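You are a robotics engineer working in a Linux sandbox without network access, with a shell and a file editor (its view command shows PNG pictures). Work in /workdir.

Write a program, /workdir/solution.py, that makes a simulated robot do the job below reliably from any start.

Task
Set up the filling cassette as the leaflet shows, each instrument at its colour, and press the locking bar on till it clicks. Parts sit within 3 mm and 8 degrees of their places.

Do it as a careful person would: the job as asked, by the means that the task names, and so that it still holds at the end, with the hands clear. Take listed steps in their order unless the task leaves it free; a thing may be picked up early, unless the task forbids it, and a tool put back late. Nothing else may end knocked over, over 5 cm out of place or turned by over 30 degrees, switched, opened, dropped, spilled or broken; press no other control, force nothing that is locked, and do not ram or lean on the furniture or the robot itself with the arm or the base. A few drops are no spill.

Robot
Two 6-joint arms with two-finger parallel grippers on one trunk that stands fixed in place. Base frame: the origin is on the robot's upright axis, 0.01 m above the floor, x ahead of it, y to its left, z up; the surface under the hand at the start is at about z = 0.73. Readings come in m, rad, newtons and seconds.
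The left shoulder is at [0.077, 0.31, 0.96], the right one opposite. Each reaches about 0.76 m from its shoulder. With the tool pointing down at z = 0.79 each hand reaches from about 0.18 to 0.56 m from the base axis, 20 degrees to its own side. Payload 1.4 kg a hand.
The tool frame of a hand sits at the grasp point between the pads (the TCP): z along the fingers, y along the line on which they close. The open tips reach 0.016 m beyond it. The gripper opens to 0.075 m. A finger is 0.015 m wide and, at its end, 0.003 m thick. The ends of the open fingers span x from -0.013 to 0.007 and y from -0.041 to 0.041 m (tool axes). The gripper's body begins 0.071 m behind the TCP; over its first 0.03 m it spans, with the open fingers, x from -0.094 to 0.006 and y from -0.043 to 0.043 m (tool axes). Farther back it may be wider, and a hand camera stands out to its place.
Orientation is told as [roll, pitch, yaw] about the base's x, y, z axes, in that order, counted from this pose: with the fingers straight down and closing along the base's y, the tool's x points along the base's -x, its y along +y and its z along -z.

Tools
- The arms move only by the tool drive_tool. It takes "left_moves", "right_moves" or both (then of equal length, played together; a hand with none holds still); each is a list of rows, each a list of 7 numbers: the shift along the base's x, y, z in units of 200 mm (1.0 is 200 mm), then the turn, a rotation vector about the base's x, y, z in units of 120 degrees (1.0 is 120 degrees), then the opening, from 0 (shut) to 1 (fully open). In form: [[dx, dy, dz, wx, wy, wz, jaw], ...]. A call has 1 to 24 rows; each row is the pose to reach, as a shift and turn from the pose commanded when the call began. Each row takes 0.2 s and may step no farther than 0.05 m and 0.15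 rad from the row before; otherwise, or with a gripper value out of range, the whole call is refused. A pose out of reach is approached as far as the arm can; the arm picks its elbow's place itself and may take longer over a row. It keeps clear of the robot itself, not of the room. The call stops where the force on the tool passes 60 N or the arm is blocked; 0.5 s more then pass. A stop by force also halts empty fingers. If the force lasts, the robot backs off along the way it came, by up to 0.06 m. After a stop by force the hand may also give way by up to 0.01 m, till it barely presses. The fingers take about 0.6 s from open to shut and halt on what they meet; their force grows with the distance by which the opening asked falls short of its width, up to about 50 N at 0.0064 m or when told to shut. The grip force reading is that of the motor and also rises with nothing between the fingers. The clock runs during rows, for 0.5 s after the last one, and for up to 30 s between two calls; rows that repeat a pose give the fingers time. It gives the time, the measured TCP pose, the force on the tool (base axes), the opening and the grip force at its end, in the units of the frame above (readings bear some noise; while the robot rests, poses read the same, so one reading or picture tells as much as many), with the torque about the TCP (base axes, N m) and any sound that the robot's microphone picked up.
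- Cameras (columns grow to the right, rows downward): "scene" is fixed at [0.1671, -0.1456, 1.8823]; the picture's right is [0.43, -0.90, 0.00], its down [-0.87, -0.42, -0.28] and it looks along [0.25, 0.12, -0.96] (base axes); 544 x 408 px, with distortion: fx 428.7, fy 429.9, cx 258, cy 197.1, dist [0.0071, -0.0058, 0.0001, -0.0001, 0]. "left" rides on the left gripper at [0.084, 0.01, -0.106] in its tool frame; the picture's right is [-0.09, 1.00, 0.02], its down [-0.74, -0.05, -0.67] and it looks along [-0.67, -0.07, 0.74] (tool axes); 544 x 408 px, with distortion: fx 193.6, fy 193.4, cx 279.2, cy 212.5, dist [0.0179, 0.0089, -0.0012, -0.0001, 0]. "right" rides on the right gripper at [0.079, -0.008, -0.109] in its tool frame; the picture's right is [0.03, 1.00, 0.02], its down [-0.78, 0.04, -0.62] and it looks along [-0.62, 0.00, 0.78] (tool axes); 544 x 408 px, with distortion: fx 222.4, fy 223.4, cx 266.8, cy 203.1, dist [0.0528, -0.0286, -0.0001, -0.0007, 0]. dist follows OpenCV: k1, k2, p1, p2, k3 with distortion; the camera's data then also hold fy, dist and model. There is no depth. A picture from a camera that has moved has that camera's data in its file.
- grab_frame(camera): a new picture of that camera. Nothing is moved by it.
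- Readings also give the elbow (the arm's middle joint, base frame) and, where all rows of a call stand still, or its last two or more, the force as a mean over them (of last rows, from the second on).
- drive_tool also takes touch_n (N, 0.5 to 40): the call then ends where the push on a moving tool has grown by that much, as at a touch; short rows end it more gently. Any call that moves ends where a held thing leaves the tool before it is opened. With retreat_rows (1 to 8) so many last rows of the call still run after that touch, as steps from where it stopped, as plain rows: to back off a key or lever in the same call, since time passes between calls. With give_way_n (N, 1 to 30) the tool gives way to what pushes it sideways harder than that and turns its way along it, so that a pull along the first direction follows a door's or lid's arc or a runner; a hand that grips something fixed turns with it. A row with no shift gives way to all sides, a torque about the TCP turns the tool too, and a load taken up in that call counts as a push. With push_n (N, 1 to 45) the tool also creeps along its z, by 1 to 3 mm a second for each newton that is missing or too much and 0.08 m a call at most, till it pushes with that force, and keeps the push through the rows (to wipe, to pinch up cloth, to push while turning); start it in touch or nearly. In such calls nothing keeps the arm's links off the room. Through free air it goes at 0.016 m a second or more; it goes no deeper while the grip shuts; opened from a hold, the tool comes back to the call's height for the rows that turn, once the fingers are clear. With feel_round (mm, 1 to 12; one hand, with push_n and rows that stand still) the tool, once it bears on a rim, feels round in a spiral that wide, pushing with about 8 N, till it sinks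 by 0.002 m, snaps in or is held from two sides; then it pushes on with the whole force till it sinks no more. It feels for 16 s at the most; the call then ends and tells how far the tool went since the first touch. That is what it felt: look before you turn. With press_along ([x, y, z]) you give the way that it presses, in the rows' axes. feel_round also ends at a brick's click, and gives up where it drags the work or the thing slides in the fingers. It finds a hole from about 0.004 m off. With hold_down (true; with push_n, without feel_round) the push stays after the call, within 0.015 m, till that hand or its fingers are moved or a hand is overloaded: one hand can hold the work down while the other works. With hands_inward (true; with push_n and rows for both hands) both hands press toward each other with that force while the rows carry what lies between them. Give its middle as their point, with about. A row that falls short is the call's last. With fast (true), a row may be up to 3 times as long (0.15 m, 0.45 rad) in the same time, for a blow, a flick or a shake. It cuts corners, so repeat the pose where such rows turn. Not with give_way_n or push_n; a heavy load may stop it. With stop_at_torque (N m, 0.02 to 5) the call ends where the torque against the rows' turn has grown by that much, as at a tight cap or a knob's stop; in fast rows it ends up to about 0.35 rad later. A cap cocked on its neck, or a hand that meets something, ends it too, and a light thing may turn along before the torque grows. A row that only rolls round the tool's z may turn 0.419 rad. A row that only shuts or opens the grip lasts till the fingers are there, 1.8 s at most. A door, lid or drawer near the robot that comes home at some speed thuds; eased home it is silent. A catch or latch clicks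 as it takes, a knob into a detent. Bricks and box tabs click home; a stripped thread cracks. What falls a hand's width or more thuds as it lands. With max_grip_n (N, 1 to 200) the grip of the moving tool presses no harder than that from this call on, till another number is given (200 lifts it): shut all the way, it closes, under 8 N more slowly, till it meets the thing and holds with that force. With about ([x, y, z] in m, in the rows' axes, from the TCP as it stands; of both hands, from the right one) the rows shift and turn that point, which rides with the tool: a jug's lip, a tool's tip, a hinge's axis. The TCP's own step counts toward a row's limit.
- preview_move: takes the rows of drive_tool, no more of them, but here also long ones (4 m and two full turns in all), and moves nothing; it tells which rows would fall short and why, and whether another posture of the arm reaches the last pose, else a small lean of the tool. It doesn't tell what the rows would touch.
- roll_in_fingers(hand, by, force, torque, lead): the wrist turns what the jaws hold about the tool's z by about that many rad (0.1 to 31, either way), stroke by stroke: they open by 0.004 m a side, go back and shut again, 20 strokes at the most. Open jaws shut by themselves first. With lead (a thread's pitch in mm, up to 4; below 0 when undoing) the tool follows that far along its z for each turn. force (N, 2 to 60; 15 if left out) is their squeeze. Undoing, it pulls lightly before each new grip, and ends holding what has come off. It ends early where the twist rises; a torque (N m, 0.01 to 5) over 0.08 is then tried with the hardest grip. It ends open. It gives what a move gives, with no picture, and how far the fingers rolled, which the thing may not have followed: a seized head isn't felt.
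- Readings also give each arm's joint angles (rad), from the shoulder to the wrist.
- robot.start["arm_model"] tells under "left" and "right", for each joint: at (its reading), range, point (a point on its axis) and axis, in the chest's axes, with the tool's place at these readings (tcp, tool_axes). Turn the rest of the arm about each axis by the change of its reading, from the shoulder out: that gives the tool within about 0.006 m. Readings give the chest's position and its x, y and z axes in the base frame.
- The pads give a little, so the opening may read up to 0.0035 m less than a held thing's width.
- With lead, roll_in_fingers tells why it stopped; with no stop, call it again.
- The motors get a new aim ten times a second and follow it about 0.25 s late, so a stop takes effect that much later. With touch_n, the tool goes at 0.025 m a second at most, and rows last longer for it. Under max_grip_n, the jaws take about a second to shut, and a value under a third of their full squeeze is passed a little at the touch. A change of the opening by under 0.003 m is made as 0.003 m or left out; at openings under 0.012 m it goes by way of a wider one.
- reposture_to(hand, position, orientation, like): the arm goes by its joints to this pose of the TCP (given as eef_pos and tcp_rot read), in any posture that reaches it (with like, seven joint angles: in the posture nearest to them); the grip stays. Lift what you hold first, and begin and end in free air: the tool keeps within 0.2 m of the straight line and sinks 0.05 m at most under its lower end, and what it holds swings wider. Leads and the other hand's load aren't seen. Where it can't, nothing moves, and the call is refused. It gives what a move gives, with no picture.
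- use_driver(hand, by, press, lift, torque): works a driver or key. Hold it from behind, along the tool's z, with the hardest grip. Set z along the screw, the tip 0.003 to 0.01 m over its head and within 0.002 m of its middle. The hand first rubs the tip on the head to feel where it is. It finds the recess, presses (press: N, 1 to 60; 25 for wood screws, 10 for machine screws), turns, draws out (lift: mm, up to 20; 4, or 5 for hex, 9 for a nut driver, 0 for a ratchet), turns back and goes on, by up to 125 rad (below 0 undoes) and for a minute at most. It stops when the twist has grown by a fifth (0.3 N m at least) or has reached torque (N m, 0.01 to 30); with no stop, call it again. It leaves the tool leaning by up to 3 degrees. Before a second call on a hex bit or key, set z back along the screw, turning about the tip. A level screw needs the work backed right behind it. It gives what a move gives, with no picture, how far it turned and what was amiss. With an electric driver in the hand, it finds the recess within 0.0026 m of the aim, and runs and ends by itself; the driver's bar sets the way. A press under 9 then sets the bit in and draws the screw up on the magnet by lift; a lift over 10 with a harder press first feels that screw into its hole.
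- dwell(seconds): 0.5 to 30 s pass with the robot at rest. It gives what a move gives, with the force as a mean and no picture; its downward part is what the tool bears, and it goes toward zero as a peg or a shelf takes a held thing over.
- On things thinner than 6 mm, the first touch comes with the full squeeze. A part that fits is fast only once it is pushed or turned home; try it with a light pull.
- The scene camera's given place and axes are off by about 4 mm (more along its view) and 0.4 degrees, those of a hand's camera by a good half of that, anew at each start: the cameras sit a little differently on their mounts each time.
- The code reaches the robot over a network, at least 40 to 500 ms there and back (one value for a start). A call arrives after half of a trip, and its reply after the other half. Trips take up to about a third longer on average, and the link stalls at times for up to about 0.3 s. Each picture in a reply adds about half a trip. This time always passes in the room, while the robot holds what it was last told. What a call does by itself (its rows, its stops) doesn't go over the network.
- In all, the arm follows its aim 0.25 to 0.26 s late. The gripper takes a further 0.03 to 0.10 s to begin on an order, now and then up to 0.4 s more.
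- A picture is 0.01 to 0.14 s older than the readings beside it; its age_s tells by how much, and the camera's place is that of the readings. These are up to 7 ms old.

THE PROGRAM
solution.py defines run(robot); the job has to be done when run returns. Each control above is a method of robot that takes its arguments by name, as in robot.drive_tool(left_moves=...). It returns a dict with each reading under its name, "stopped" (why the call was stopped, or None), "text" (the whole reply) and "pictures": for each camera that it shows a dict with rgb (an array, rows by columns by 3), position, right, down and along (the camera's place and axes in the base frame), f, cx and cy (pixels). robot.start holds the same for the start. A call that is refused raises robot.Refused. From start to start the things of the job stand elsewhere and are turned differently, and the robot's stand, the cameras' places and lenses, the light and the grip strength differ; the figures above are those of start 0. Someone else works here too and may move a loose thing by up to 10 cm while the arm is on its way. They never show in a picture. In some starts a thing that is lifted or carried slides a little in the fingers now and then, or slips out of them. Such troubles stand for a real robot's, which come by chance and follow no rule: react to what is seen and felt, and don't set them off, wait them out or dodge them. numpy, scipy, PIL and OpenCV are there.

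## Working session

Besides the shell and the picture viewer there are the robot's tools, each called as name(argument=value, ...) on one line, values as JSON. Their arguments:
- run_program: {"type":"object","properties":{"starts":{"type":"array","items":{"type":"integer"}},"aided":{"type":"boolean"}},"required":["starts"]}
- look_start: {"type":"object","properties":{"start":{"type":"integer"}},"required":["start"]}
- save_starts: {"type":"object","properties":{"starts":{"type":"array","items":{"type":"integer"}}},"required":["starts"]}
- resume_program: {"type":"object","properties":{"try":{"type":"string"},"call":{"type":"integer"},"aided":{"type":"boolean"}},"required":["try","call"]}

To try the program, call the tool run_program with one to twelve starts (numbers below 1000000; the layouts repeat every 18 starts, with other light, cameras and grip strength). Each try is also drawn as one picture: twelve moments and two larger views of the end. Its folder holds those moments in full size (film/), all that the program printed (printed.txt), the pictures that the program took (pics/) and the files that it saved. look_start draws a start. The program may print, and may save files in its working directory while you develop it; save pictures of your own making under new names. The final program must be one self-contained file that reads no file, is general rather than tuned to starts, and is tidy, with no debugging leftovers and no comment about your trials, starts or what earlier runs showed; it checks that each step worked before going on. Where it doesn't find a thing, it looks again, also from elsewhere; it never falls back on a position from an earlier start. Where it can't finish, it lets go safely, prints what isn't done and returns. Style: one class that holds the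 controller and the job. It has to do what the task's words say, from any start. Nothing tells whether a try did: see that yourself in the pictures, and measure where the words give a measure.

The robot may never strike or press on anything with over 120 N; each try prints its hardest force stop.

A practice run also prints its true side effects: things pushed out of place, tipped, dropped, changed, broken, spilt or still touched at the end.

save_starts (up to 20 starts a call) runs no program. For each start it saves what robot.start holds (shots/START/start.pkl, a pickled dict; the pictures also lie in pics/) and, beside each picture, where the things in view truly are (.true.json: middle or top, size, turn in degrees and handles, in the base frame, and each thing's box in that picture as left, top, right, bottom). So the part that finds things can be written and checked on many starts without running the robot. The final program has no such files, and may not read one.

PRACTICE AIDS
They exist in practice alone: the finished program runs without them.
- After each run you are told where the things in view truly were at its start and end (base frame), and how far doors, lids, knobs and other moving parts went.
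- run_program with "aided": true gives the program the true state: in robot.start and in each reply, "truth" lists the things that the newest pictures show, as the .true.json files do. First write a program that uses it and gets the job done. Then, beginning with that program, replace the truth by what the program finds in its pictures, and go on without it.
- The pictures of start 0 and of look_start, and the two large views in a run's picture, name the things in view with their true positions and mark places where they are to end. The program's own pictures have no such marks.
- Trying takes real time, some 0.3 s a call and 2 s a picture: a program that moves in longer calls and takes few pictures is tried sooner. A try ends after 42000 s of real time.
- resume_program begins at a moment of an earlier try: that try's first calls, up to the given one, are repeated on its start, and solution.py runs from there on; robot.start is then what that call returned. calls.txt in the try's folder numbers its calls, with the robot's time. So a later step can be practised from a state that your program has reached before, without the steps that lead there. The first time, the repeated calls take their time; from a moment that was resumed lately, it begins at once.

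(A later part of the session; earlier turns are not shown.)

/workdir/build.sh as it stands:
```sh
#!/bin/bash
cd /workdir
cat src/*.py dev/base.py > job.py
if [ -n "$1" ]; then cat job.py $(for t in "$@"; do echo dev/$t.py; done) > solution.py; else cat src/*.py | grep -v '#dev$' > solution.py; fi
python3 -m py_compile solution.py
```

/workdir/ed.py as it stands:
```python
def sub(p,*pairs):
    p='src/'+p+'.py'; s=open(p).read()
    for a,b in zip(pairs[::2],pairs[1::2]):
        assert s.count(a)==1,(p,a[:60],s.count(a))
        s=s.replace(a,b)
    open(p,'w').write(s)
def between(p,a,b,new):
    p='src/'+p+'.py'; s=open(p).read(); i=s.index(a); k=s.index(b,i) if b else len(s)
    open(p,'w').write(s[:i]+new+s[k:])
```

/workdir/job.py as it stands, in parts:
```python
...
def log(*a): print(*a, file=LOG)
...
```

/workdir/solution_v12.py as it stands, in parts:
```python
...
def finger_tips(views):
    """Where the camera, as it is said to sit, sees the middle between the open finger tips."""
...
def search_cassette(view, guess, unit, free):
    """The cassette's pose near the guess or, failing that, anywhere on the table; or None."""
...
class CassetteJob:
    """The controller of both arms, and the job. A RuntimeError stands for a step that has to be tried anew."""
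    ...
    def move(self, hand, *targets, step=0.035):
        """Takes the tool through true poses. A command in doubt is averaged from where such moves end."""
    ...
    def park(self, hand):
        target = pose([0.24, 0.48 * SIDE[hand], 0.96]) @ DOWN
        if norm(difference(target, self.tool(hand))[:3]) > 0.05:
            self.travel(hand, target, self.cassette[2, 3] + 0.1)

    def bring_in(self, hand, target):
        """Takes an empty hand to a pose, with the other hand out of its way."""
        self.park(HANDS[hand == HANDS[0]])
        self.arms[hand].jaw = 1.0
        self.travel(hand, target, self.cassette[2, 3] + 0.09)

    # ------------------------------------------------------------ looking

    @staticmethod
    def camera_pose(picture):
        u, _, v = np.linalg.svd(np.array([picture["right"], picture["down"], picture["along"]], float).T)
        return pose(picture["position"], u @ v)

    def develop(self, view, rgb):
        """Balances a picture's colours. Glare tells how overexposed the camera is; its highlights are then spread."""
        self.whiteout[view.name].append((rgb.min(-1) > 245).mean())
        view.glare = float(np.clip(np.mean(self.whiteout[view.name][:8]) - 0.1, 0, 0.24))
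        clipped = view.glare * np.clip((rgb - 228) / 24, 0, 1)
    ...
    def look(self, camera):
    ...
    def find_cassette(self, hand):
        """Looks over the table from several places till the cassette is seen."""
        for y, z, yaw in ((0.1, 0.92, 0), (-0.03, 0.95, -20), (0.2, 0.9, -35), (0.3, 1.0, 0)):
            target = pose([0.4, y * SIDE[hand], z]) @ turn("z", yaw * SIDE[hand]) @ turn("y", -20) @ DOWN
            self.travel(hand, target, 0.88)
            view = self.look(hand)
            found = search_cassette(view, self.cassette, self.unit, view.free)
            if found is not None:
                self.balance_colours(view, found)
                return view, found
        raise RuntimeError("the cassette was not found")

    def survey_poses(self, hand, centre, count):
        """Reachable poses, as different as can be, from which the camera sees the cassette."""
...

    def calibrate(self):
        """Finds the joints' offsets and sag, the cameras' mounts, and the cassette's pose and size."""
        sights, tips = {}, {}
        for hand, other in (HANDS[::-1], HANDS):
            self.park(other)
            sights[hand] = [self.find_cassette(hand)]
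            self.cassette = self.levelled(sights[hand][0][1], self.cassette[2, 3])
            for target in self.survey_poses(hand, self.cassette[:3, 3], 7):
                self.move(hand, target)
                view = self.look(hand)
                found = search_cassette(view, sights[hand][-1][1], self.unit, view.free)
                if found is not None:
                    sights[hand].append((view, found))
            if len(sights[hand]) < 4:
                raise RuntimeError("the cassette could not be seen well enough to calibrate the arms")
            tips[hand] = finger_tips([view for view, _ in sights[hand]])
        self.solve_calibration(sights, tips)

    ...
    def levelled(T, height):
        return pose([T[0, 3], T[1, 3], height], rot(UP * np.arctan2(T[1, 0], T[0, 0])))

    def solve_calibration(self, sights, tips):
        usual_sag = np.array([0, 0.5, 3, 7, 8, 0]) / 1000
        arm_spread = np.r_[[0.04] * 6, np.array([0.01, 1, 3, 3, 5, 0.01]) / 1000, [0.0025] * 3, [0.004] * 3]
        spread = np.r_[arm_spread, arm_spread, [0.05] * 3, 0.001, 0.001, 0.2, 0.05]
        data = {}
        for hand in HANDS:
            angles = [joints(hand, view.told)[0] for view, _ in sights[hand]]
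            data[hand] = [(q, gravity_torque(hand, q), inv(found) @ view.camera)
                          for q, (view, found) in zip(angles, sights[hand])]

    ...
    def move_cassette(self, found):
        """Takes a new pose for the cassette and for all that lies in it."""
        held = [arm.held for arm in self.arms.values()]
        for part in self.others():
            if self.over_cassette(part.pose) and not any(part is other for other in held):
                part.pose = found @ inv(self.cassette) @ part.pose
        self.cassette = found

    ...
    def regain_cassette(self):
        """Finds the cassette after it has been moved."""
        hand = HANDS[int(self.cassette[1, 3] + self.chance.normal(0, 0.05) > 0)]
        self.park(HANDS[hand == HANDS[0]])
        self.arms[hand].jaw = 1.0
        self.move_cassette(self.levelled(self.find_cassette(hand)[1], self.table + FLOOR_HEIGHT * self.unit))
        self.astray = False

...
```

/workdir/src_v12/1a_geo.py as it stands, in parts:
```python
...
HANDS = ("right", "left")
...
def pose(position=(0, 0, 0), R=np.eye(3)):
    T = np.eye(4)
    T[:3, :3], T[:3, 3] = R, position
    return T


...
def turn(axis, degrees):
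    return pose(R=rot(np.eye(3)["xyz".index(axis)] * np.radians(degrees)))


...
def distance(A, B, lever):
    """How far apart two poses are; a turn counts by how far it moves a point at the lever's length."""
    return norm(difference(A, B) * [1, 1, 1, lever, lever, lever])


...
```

```bash
cd /workdir && ls dev && python3 - <<'E'
from ed import *
between('3a_job','    def calibrate(self):','    @staticmethod\n    def levelled','''    def take_sights(self, hand):
        """Pictures of the cassette from many sides, each with the pose in which it shows."""
        sights = [self.find_cassette(hand)]
        self.cassette = self.levelled(sights[0][1], self.cassette[2, 3])
        for target in self.survey_poses(hand, self.cassette[:3, 3], 7):
            self.move(hand, target)
            view = self.look(hand)
            found = search_cassette(view, sights[-1][1], self.unit, view.free)
            if found is not None:
                sights.append((view, found))
        if len(sights) < 4:
            raise RuntimeError("the cassette could not be seen well enough to calibrate the arms")
        return sights

    def calibrate(self):
        """Takes the sights, and takes them anew if the first one, repeated, shows that the cassette has been moved."""
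        for _ in range(3):
            sights = {hand: self.take_sights(hand) for hand in ("left", "right")}
            moved = distance(self.find_cassette("left")[1], sights["left"][0][1], 0.1)
            log('CALIBRATED', self.robot.n, 'moved %.1f' % (moved * 1e3))  #dev
            if moved < 0.005:
                break
        self.solve_calibration(sights)

''')
sub('3a_job','''    def solve_calibration(self, sights, tips):
''','''    def solve_calibration(self, sights):
        """Finds the joints' offsets and sag, the cameras' mounts, and the cassette's pose and size."""
        tips = {hand: finger_tips([view for view, _ in sights[hand]]) for hand in HANDS}
''','''till the cassette is seen."""
''','''till the cassette is seen."""
        self.park(HANDS[hand == HANDS[0]])
        self.arms[hand].jaw = 1.0
''')
sub('3b_job','''        self.park(HANDS[hand == HANDS[0]])
        self.arms[hand].jaw = 1.0
        self.move_cassette(self.levelled''','''        self.move_cassette(self.levelled''')
E
grep -n "def distance" -A4 src/1a_geo.py
cat > dev/fakemove.py <<'E'
class Enough(Exception): pass
_put, _install = CassetteJob.put, CassetteJob.install
def put(self, part, move):
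    k = next(i for i, p in enumerate(self.parts) if p is part)
    if not hasattr(part, 'faked'):
        part.faked = True; r = np.random.default_rng(int(abs(self.table) * 1e7) + k); a, s = r.uniform(0, 7), r.uniform(.015, .1)
        self.move_cassette(pose([s * np.cos(a), s * np.sin(a), 0]) @ self.cassette @ turn('z', r.normal(0, 3)))
        if move.guided: move.goal = self.cassette @ move.relative
        log('FAKE', self.robot.n, part.name, '%.0f %.0f' % (1e3 * s * np.cos(a), 1e3 * s * np.sin(a)))
    _put(self, part, move)
def install(self, part):
    if part is self.parts[3]: raise Enough()
    _install(self, part)
CassetteJob.put, CassetteJob.install = put, install
E
./build.sh fakemove full
```

```text
base.py
drop.py
fine.py
full.py
gap.py
model.py
peek.py
rails.py
stand.py
68:def distance(A, B, lever):
69-    """How far apart two poses are; a turn counts by how far it moves a point at the lever's length."""
70-    return norm(difference(A, B) * [1, 1, 1, lever, lever, lever])
71-
72-
```

run_program(starts=[312,313,314,316], aided=true)

```text
start 312: the program ran to its end; ended at 406 s after 214 calls; force stops 0; side effects: none; picture: runs/055_start312/film.png
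truly, at the start (base frame, m): filling cassette middle [0.527, -0.026, 0.761], turned -83.0 degrees; silicone rail middle [0.463, -0.393, 0.759], turned 100.0 degrees; silicone rail middle [0.494, -0.381, 0.759], turned 98.0 degrees; red mirror middle [0.499, 0.244, 0.764], turned -92.0 degrees; orange explorer middle [0.504, 0.335, 0.764], turned -92.0 degrees; yellow pocket probe middle [0.498, 0.184, 0.764], turned -92.0 degrees; green excavator middle [0.506, 0.395, 0.764], turned -92.0 degrees; blue plugger middle [0.503, 0.305, 0.764], turned -92.0 degrees; purple burnisher middle [0.505, 0.364, 0.764], turned 88.0 degrees; white liner applicator middle [0.499, 0.214, 0.764], turned 88.0 degrees; black composite paddle middle [0.501, 0.274, 0.764], turned -92.0 degrees; red bur stand middle [0.582, -0.289, 0.768], turned 151.0 degrees; liner cup middle [0.591, -0.36, 0.763], turned -59.0 degrees; pellet holder middle [0.616, -0.434, 0.767], turned 88.0 degrees; locking bar middle [0.54, -0.352, 0.759], turned 103.0 degrees; cream fittings tray middle [0.525, -0.366, 0.748], turned -73.0 degrees
truly, at the end (base frame, m): filling cassette middle [0.527, -0.026, 0.761], turned -83.0 degrees; silicone rail middle [0.484, -0.007, 0.759], turned 96.0 degrees; silicone rail middle [0.566, 0.003, 0.759], turned 96.0 degrees; red mirror middle [0.513, 0.092, 0.764], turned -84.0 degrees; orange explorer middle [0.504, 0.335, 0.764], turned -92.0 degrees; yellow pocket probe middle [0.498, 0.184, 0.764], turned -92.0 degrees; green excavator middle [0.506, 0.395, 0.764], turned -92.0 degrees; blue plugger middle [0.503, 0.305, 0.764], turned -92.0 degrees; white liner applicator middle [0.499, 0.214, 0.764], turned 88.0 degrees; black composite paddle middle [0.501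, 0.275, 0.764], turned -92.0 degrees; red bur stand middle [0.582, -0.289, 0.768], turned 151.0 degrees; liner cup middle [0.591, -0.36, 0.763], turned -59.0 degrees; pellet holder middle [0.616, -0.434, 0.767], turned 88.0 degrees; locking bar middle [0.54, -0.352, 0.759], turned 103.0 degrees; grey drying tray middle [0.502, 0.289, 0.756], turned -92.0 degrees; cassette leaflet middle [0.818, -0.034, 0.875], turned -81.0 degrees

real 407 s, 214 calls, 73 pictures, not seated: ['orange instrument', 'yellow instrument', 'green instrument', 'blue instrument', 'purple instrument', 'white instrument', 'black instrument', 'pellet holder', 'liner cup', 'bur stand', 'locking bar']

start 313: the program ran to its end; ended at 507 s after 253 calls; force stops 0; side effects: none; picture: runs/055_start313/film.png
truly, at the start (base frame, m): filling cassette middle [0.358, 0.003, 0.761], turned -87.0 degrees; silicone rail middle [0.311, -0.283, 0.759], turned 91.0 degrees; silicone rail middle [0.355, -0.279, 0.759], turned 87.0 degrees; red mirror middle [0.393, 0.281, 0.764], turned -85.0 degrees; orange explorer middle [0.396, 0.253, 0.764], turned -85.0 degrees; yellow pocket probe middle [0.398, 0.225, 0.764], turned -85.0 degrees; green excavator middle [0.381, 0.421, 0.764], turned -85.0 degrees; blue plugger middle [0.388, 0.338, 0.764], turned -85.0 degrees; purple burnisher middle [0.386, 0.366, 0.764], turned -85.0 degrees; white liner applicator middle [0.383, 0.393, 0.764], turned -85.0 degrees; black composite paddle middle [0.391, 0.309, 0.764], turned -85.0 degrees; red bur stand middle [0.456, -0.222, 0.768], turned 116.0 degrees; liner cup middle [0.442, -0.269, 0.763], turned 9.0 degrees; pellet holder middle [0.446, -0.388, 0.767], turned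 -39.0 degrees; locking bar middle [0.382, -0.286, 0.759], turned -94.0 degrees; grey drying tray middle [0.389, 0.323, 0.757], turned -85.0 degrees
truly, at the end (base frame, m): filling cassette middle [0.358, 0.003, 0.761], turned -87.0 degrees; silicone rail middle [0.396, 0.028, 0.76], turned -87.0 degrees; silicone rail middle [0.318, 0.024, 0.76], turned 93.0 degrees; red mirror middle [0.352, 0.115, 0.764], turned -86.0 degrees; orange explorer middle [0.396, 0.253, 0.764], turned -85.0 degrees; yellow pocket probe middle [0.398, 0.225, 0.764], turned -85.0 degrees; green excavator middle [0.381, 0.422, 0.764], turned -85.0 degrees; blue plugger middle [0.388, 0.338, 0.764], turned -85.0 degrees; purple burnisher middle [0.386, 0.366, 0.764], turned -85.0 degrees; white liner applicator middle [0.383, 0.394, 0.764], turned -85.0 degrees; black composite paddle middle [0.391, 0.31, 0.764], turned -85.0 degrees; red bur stand middle [0.456, -0.222, 0.768], turned 116.0 degrees; liner cup middle [0.442, -0.269, 0.763], turned 9.0 degrees; pellet holder middle [0.446, -0.388, 0.767], turned -39.0 degrees; locking bar middle [0.382, -0.286, 0.759], turned -94.0 degrees; grey drying tray middle [0.389, 0.323, 0.757], turned -85.0 degrees

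real 478 s, 253 calls, 83 pictures, not seated: ['orange instrument', 'yellow instrument', 'green instrument', 'blue instrument', 'purple instrument', 'white instrument', 'black instrument', 'pellet holder', 'liner cup', 'bur stand', 'locking bar']

start 314: the program ran to its end; ended at 344 s after 163 calls; force stops 0; side effects: none; picture: runs/055_start314/film.png
truly, at the start (base frame, m): filling cassette middle [0.441, -0.083, 0.749], turned -84.0 degrees; silicone rail middle [0.374, -0.419, 0.747], turned -94.0 degrees; silicone rail middle [0.437, -0.398, 0.747], turned 82.0 degrees; red mirror middle [0.397, 0.192, 0.753], turned -79.0 degrees; orange explorer middle [0.38, 0.281, 0.753], turned -79.0 degrees; yellow pocket probe middle [0.41, 0.131, 0.753], turned -79.0 degrees; green excavator middle [0.368, 0.342, 0.753], turned -79.0 degrees; blue plugger middle [0.386, 0.251, 0.753], turned -79.0 degrees; purple burnisher middle [0.404, 0.162, 0.753], turned -79.0 degrees; white liner applicator middle [0.374, 0.311, 0.753], turned -79.0 degrees; black composite paddle middle [0.392, 0.221, 0.753], turned -79.0 degrees; red bur stand middle [0.53, -0.35, 0.757], turned 116.0 degrees; liner cup middle [0.519, -0.409, 0.751], turned -52.0 degrees; pellet holder middle [0.531, -0.476, 0.755], turned -56.0 degrees; locking bar middle [0.471, -0.411, 0.747], turned 84.0 degrees; grey drying tray middle [0.389, 0.236, 0.744], turned -79.0 degrees
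truly, at the end (base frame, m): filling cassette middle [0.441, -0.083, 0.749], turned -84.0 degrees; silicone rail middle [0.48, -0.053, 0.748], turned -84.0 degrees; silicone rail middle [0.396, -0.063, 0.748], turned 96.0 degrees; red mirror middle [0.427, 0.038, 0.753], turned -84.0 degrees; yellow pocket probe middle [0.41, 0.131, 0.753], turned -79.0 degrees; green excavator middle [0.368, 0.342, 0.753], turned -79.0 degrees; blue plugger middle [0.386, 0.251, 0.753], turned -79.0 degrees; purple burnisher middle [0.404, 0.162, 0.753], turned -79.0 degrees; black composite paddle middle [0.392, 0.221, 0.753], turned -79.0 degrees; red bur stand middle [0.53, -0.35, 0.757], turned 116.0 degrees; liner cup middle [0.519, -0.409, 0.751], turned -52.0 degrees; pellet holder middle [0.531, -0.476, 0.755], turned -56.0 degrees; locking bar middle [0.471, -0.411, 0.747], turned 84.0 degrees; grey drying tray middle [0.389, 0.236, 0.744], turned -79.0 degrees; cream fittings tray middle [0.454, -0.409, 0.736], turned -96.0 degrees; cassette leaflet middle [0.734, -0.066, 0.863], turned -69.0 degrees

real 329 s, 163 calls, 56 pictures, not seated: ['orange instrument', 'yellow instrument', 'green instrument', 'blue instrument', 'purple instrument', 'white instrument', 'black instrument', 'pellet holder', 'liner cup', 'bur stand', 'locking bar']

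start 316: the program ran to its end; ended at 486 s after 233 calls; force stops 0; side effects: none; picture: runs/055_start316/film.png
truly, at the start (base frame, m): filling cassette middle [0.506, -0.07, 0.756], turned 155.0 degrees; silicone rail middle [0.428, -0.379, 0.754], turned 80.0 degrees; silicone rail middle [0.468, -0.395, 0.754], turned 83.0 degrees; red mirror middle [0.517, 0.193, 0.759], turned -87.0 degrees; orange explorer middle [0.512, 0.28, 0.759], turned -87.0 degrees; yellow pocket probe middle [0.521, 0.135, 0.759], turned -87.0 degrees; green excavator middle [0.509, 0.338, 0.759], turned -87.0 degrees; blue plugger middle [0.514, 0.251, 0.759], turned -87.0 degrees; purple burnisher middle [0.52, 0.164, 0.759], turned -87.0 degrees; white liner applicator middle [0.511, 0.308, 0.759], turned -87.0 degrees; black composite paddle middle [0.516, 0.221, 0.759], turned -87.0 degrees; red bur stand middle [0.571, -0.355, 0.763], turned -131.0 degrees; liner cup middle [0.569, -0.42, 0.758], turned 60.0 degrees; pellet holder middle [0.563, -0.521, 0.762], turned 31.0 degrees; locking bar middle [0.511, -0.407, 0.754], turned 87.0 degrees; cream fittings tray middle [0.495, -0.406, 0.744], turned -93.0 degrees
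truly, at the end (base frame, m): filling cassette middle [0.506, -0.07, 0.756], turned 155.0 degrees; silicone rail middle [0.511, -0.117, 0.754], turned 155.0 degrees; silicone rail middle [0.545, -0.044, 0.754], turned 155.0 degrees; red mirror middle [0.611, -0.118, 0.759], turned 155.0 degrees; orange explorer middle [0.512, 0.28, 0.759], turned -87.0 degrees; yellow pocket probe middle [0.521, 0.135, 0.759], turned -87.0 degrees; green excavator middle [0.509, 0.338, 0.759], turned -87.0 degrees; blue plugger middle [0.514, 0.251, 0.759], turned -87.0 degrees; purple burnisher middle [0.519, 0.164, 0.759], turned -87.0 degrees; white liner applicator middle [0.511, 0.308, 0.759], turned -87.0 degrees; black composite paddle middle [0.516, 0.221, 0.759], turned -87.0 degrees; red bur stand middle [0.571, -0.355, 0.763], turned -131.0 degrees; liner cup middle [0.569, -0.42, 0.758], turned 60.0 degrees; pellet holder middle [0.563, -0.521, 0.762], turned 31.0 degrees; locking bar middle [0.511, -0.407, 0.754], turned 87.0 degrees; cassette leaflet middle [0.796, -0.199, 0.871], turned -90.0 degrees

real 474 s, 233 calls, 75 pictures, not seated: ['orange instrument', 'yellow instrument', 'green instrument', 'blue instrument', 'purple instrument', 'white instrument', 'black instrument', 'pellet holder', 'liner cup', 'bur stand', 'locking bar']
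```

```bash
cd /workdir && for d in runs/055_*; do echo "== $d"; grep -E "SETBACK|STOPPED|ROOM|FAKE|CALIB" $d/log.txt | cut -c1-70; done
```

```text
== runs/055_start312
CALIBRATED 39 moved 0.4
FAKE 61 rail -13 -95
SETBACK 64 the cassette is not where it was
FAKE 107 rail -27 38
SETBACK 110 the cassette is not where it was
FAKE 153 red instrument 47 32
SETBACK 156 the cassette is not where it was
== runs/055_start313
CALIBRATED 37 moved 0.2
FAKE 57 rail 88 6
SETBACK 59 a pose is out of reach
SETBACK 69 the cassette is not where it was
FAKE 164 rail 28 0
SETBACK 167 the cassette is not where it was
FAKE 214 red instrument -16 11
SETBACK 217 the cassette is not where it was
== runs/055_start314
CALIBRATED 37 moved 0.4
FAKE 53 rail 18 -10
SETBACK 56 the cassette is not where it was
FAKE 98 rail 13 11
FAKE 122 red instrument -88 2
SETBACK 125 the cassette is not where it was
== runs/055_start316
CALIBRATED 39 moved 1.0
FAKE 60 rail -22 64
SETBACK 64 the cassette is not where it was
FAKE 111 rail 51 2
SETBACK 113 a pose is out of reach
SETBACK 122 the cassette is not where it was
FAKE 162 red instrument -62 -65
SETBACK 166 the cassette is not where it was
```

```bash
cd /workdir && cat > dev/fakecal.py <<'E'
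class Enough(Exception): pass
_take, _install = CassetteJob.take_sights, CassetteJob.install
def take(self, hand):
    S = _take(self, hand)
    if not hasattr(self, 'faked'):
        self.faked = True; S = [(v, pose([.04, -.03, 0]) @ F if k < 5 else F) for k, (v, F) in enumerate(S)]
    return S
def install(self, part):
    if part is self.parts[1]: raise Enough()
    _install(self, part)
CassetteJob.take_sights, CassetteJob.install = take, install
E
./build.sh fakecal full
```

```text
(no output)
```

run_program(starts=[314], aided=true)

```text
start 314: the program ran to its end; ended at 240 s after 104 calls; force stops 0; side effects: none; picture: runs/056_start314/film.png
truly, at the start (base frame, m): filling cassette middle [0.441, -0.083, 0.749], turned -84.0 degrees; silicone rail middle [0.374, -0.419, 0.747], turned -94.0 degrees; silicone rail middle [0.437, -0.398, 0.747], turned 82.0 degrees; red mirror middle [0.397, 0.192, 0.753], turned -79.0 degrees; orange explorer middle [0.38, 0.281, 0.753], turned -79.0 degrees; yellow pocket probe middle [0.41, 0.131, 0.753], turned -79.0 degrees; green excavator middle [0.368, 0.342, 0.753], turned -79.0 degrees; blue plugger middle [0.386, 0.251, 0.753], turned -79.0 degrees; purple burnisher middle [0.404, 0.162, 0.753], turned -79.0 degrees; white liner applicator middle [0.374, 0.311, 0.753], turned -79.0 degrees; black composite paddle middle [0.392, 0.221, 0.753], turned -79.0 degrees; red bur stand middle [0.53, -0.35, 0.757], turned 116.0 degrees; liner cup middle [0.519, -0.409, 0.751], turned -52.0 degrees; pellet holder middle [0.531, -0.476, 0.755], turned -56.0 degrees; locking bar middle [0.471, -0.411, 0.747], turned 84.0 degrees; grey drying tray middle [0.389, 0.236, 0.744], turned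 -79.0 degrees
truly, at the end (base frame, m): filling cassette middle [0.441, -0.083, 0.749], turned -84.0 degrees; silicone rail middle [0.48, -0.053, 0.748], turned -84.0 degrees; silicone rail middle [0.437, -0.398, 0.747], turned 82.0 degrees; red mirror middle [0.397, 0.192, 0.753], turned -79.0 degrees; orange explorer middle [0.38, 0.281, 0.753], turned -79.0 degrees; yellow pocket probe middle [0.41, 0.131, 0.753], turned -79.0 degrees; green excavator middle [0.368, 0.342, 0.753], turned -79.0 degrees; blue plugger middle [0.386, 0.251, 0.753], turned -79.0 degrees; purple burnisher middle [0.404, 0.162, 0.753], turned -79.0 degrees; white liner applicator middle [0.374, 0.311, 0.753], turned -79.0 degrees; black composite paddle middle [0.392, 0.221, 0.753], turned -79.0 degrees; red bur stand middle [0.53, -0.35, 0.757], turned 116.0 degrees; liner cup middle [0.519, -0.409, 0.751], turned -52.0 degrees; pellet holder middle [0.531, -0.476, 0.755], turned -56.0 degrees; locking bar middle [0.471, -0.411, 0.747], turned 84.0 degrees; cassette leaflet middle [0.734, -0.066, 0.863], turned -69.0 degrees

real 239 s, 104 calls, 45 pictures, not seated: ['rail', 'red instrument', 'orange instrument', 'yellow instrument', 'green instrument', 'blue instrument', 'purple instrument', 'white instrument', 'black instrument', 'pellet holder', 'liner cup', 'bur stand', 'locking bar']
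```

```bash
cd /workdir && grep -E "SETBACK|STOPPED|CALIB|JUDGE" runs/056_*/log.txt | cut -c1-90; ./build.sh && cp solution.py solution_v13.py && cp -r src src_v13 && grep -nE "truth|#dev|pickle|open\(|log\(|FAKE" solution.py | grep -v "np.log"; awk 'length>120' solution.py; wc -l solution.py
```

```text
CALIBRATED 37 moved 49.7
CALIBRATED 73 moved 0.5
  JUDGE 103 rail True [-0.3  0.2  0. ] 0.63
2011 solution.py
```

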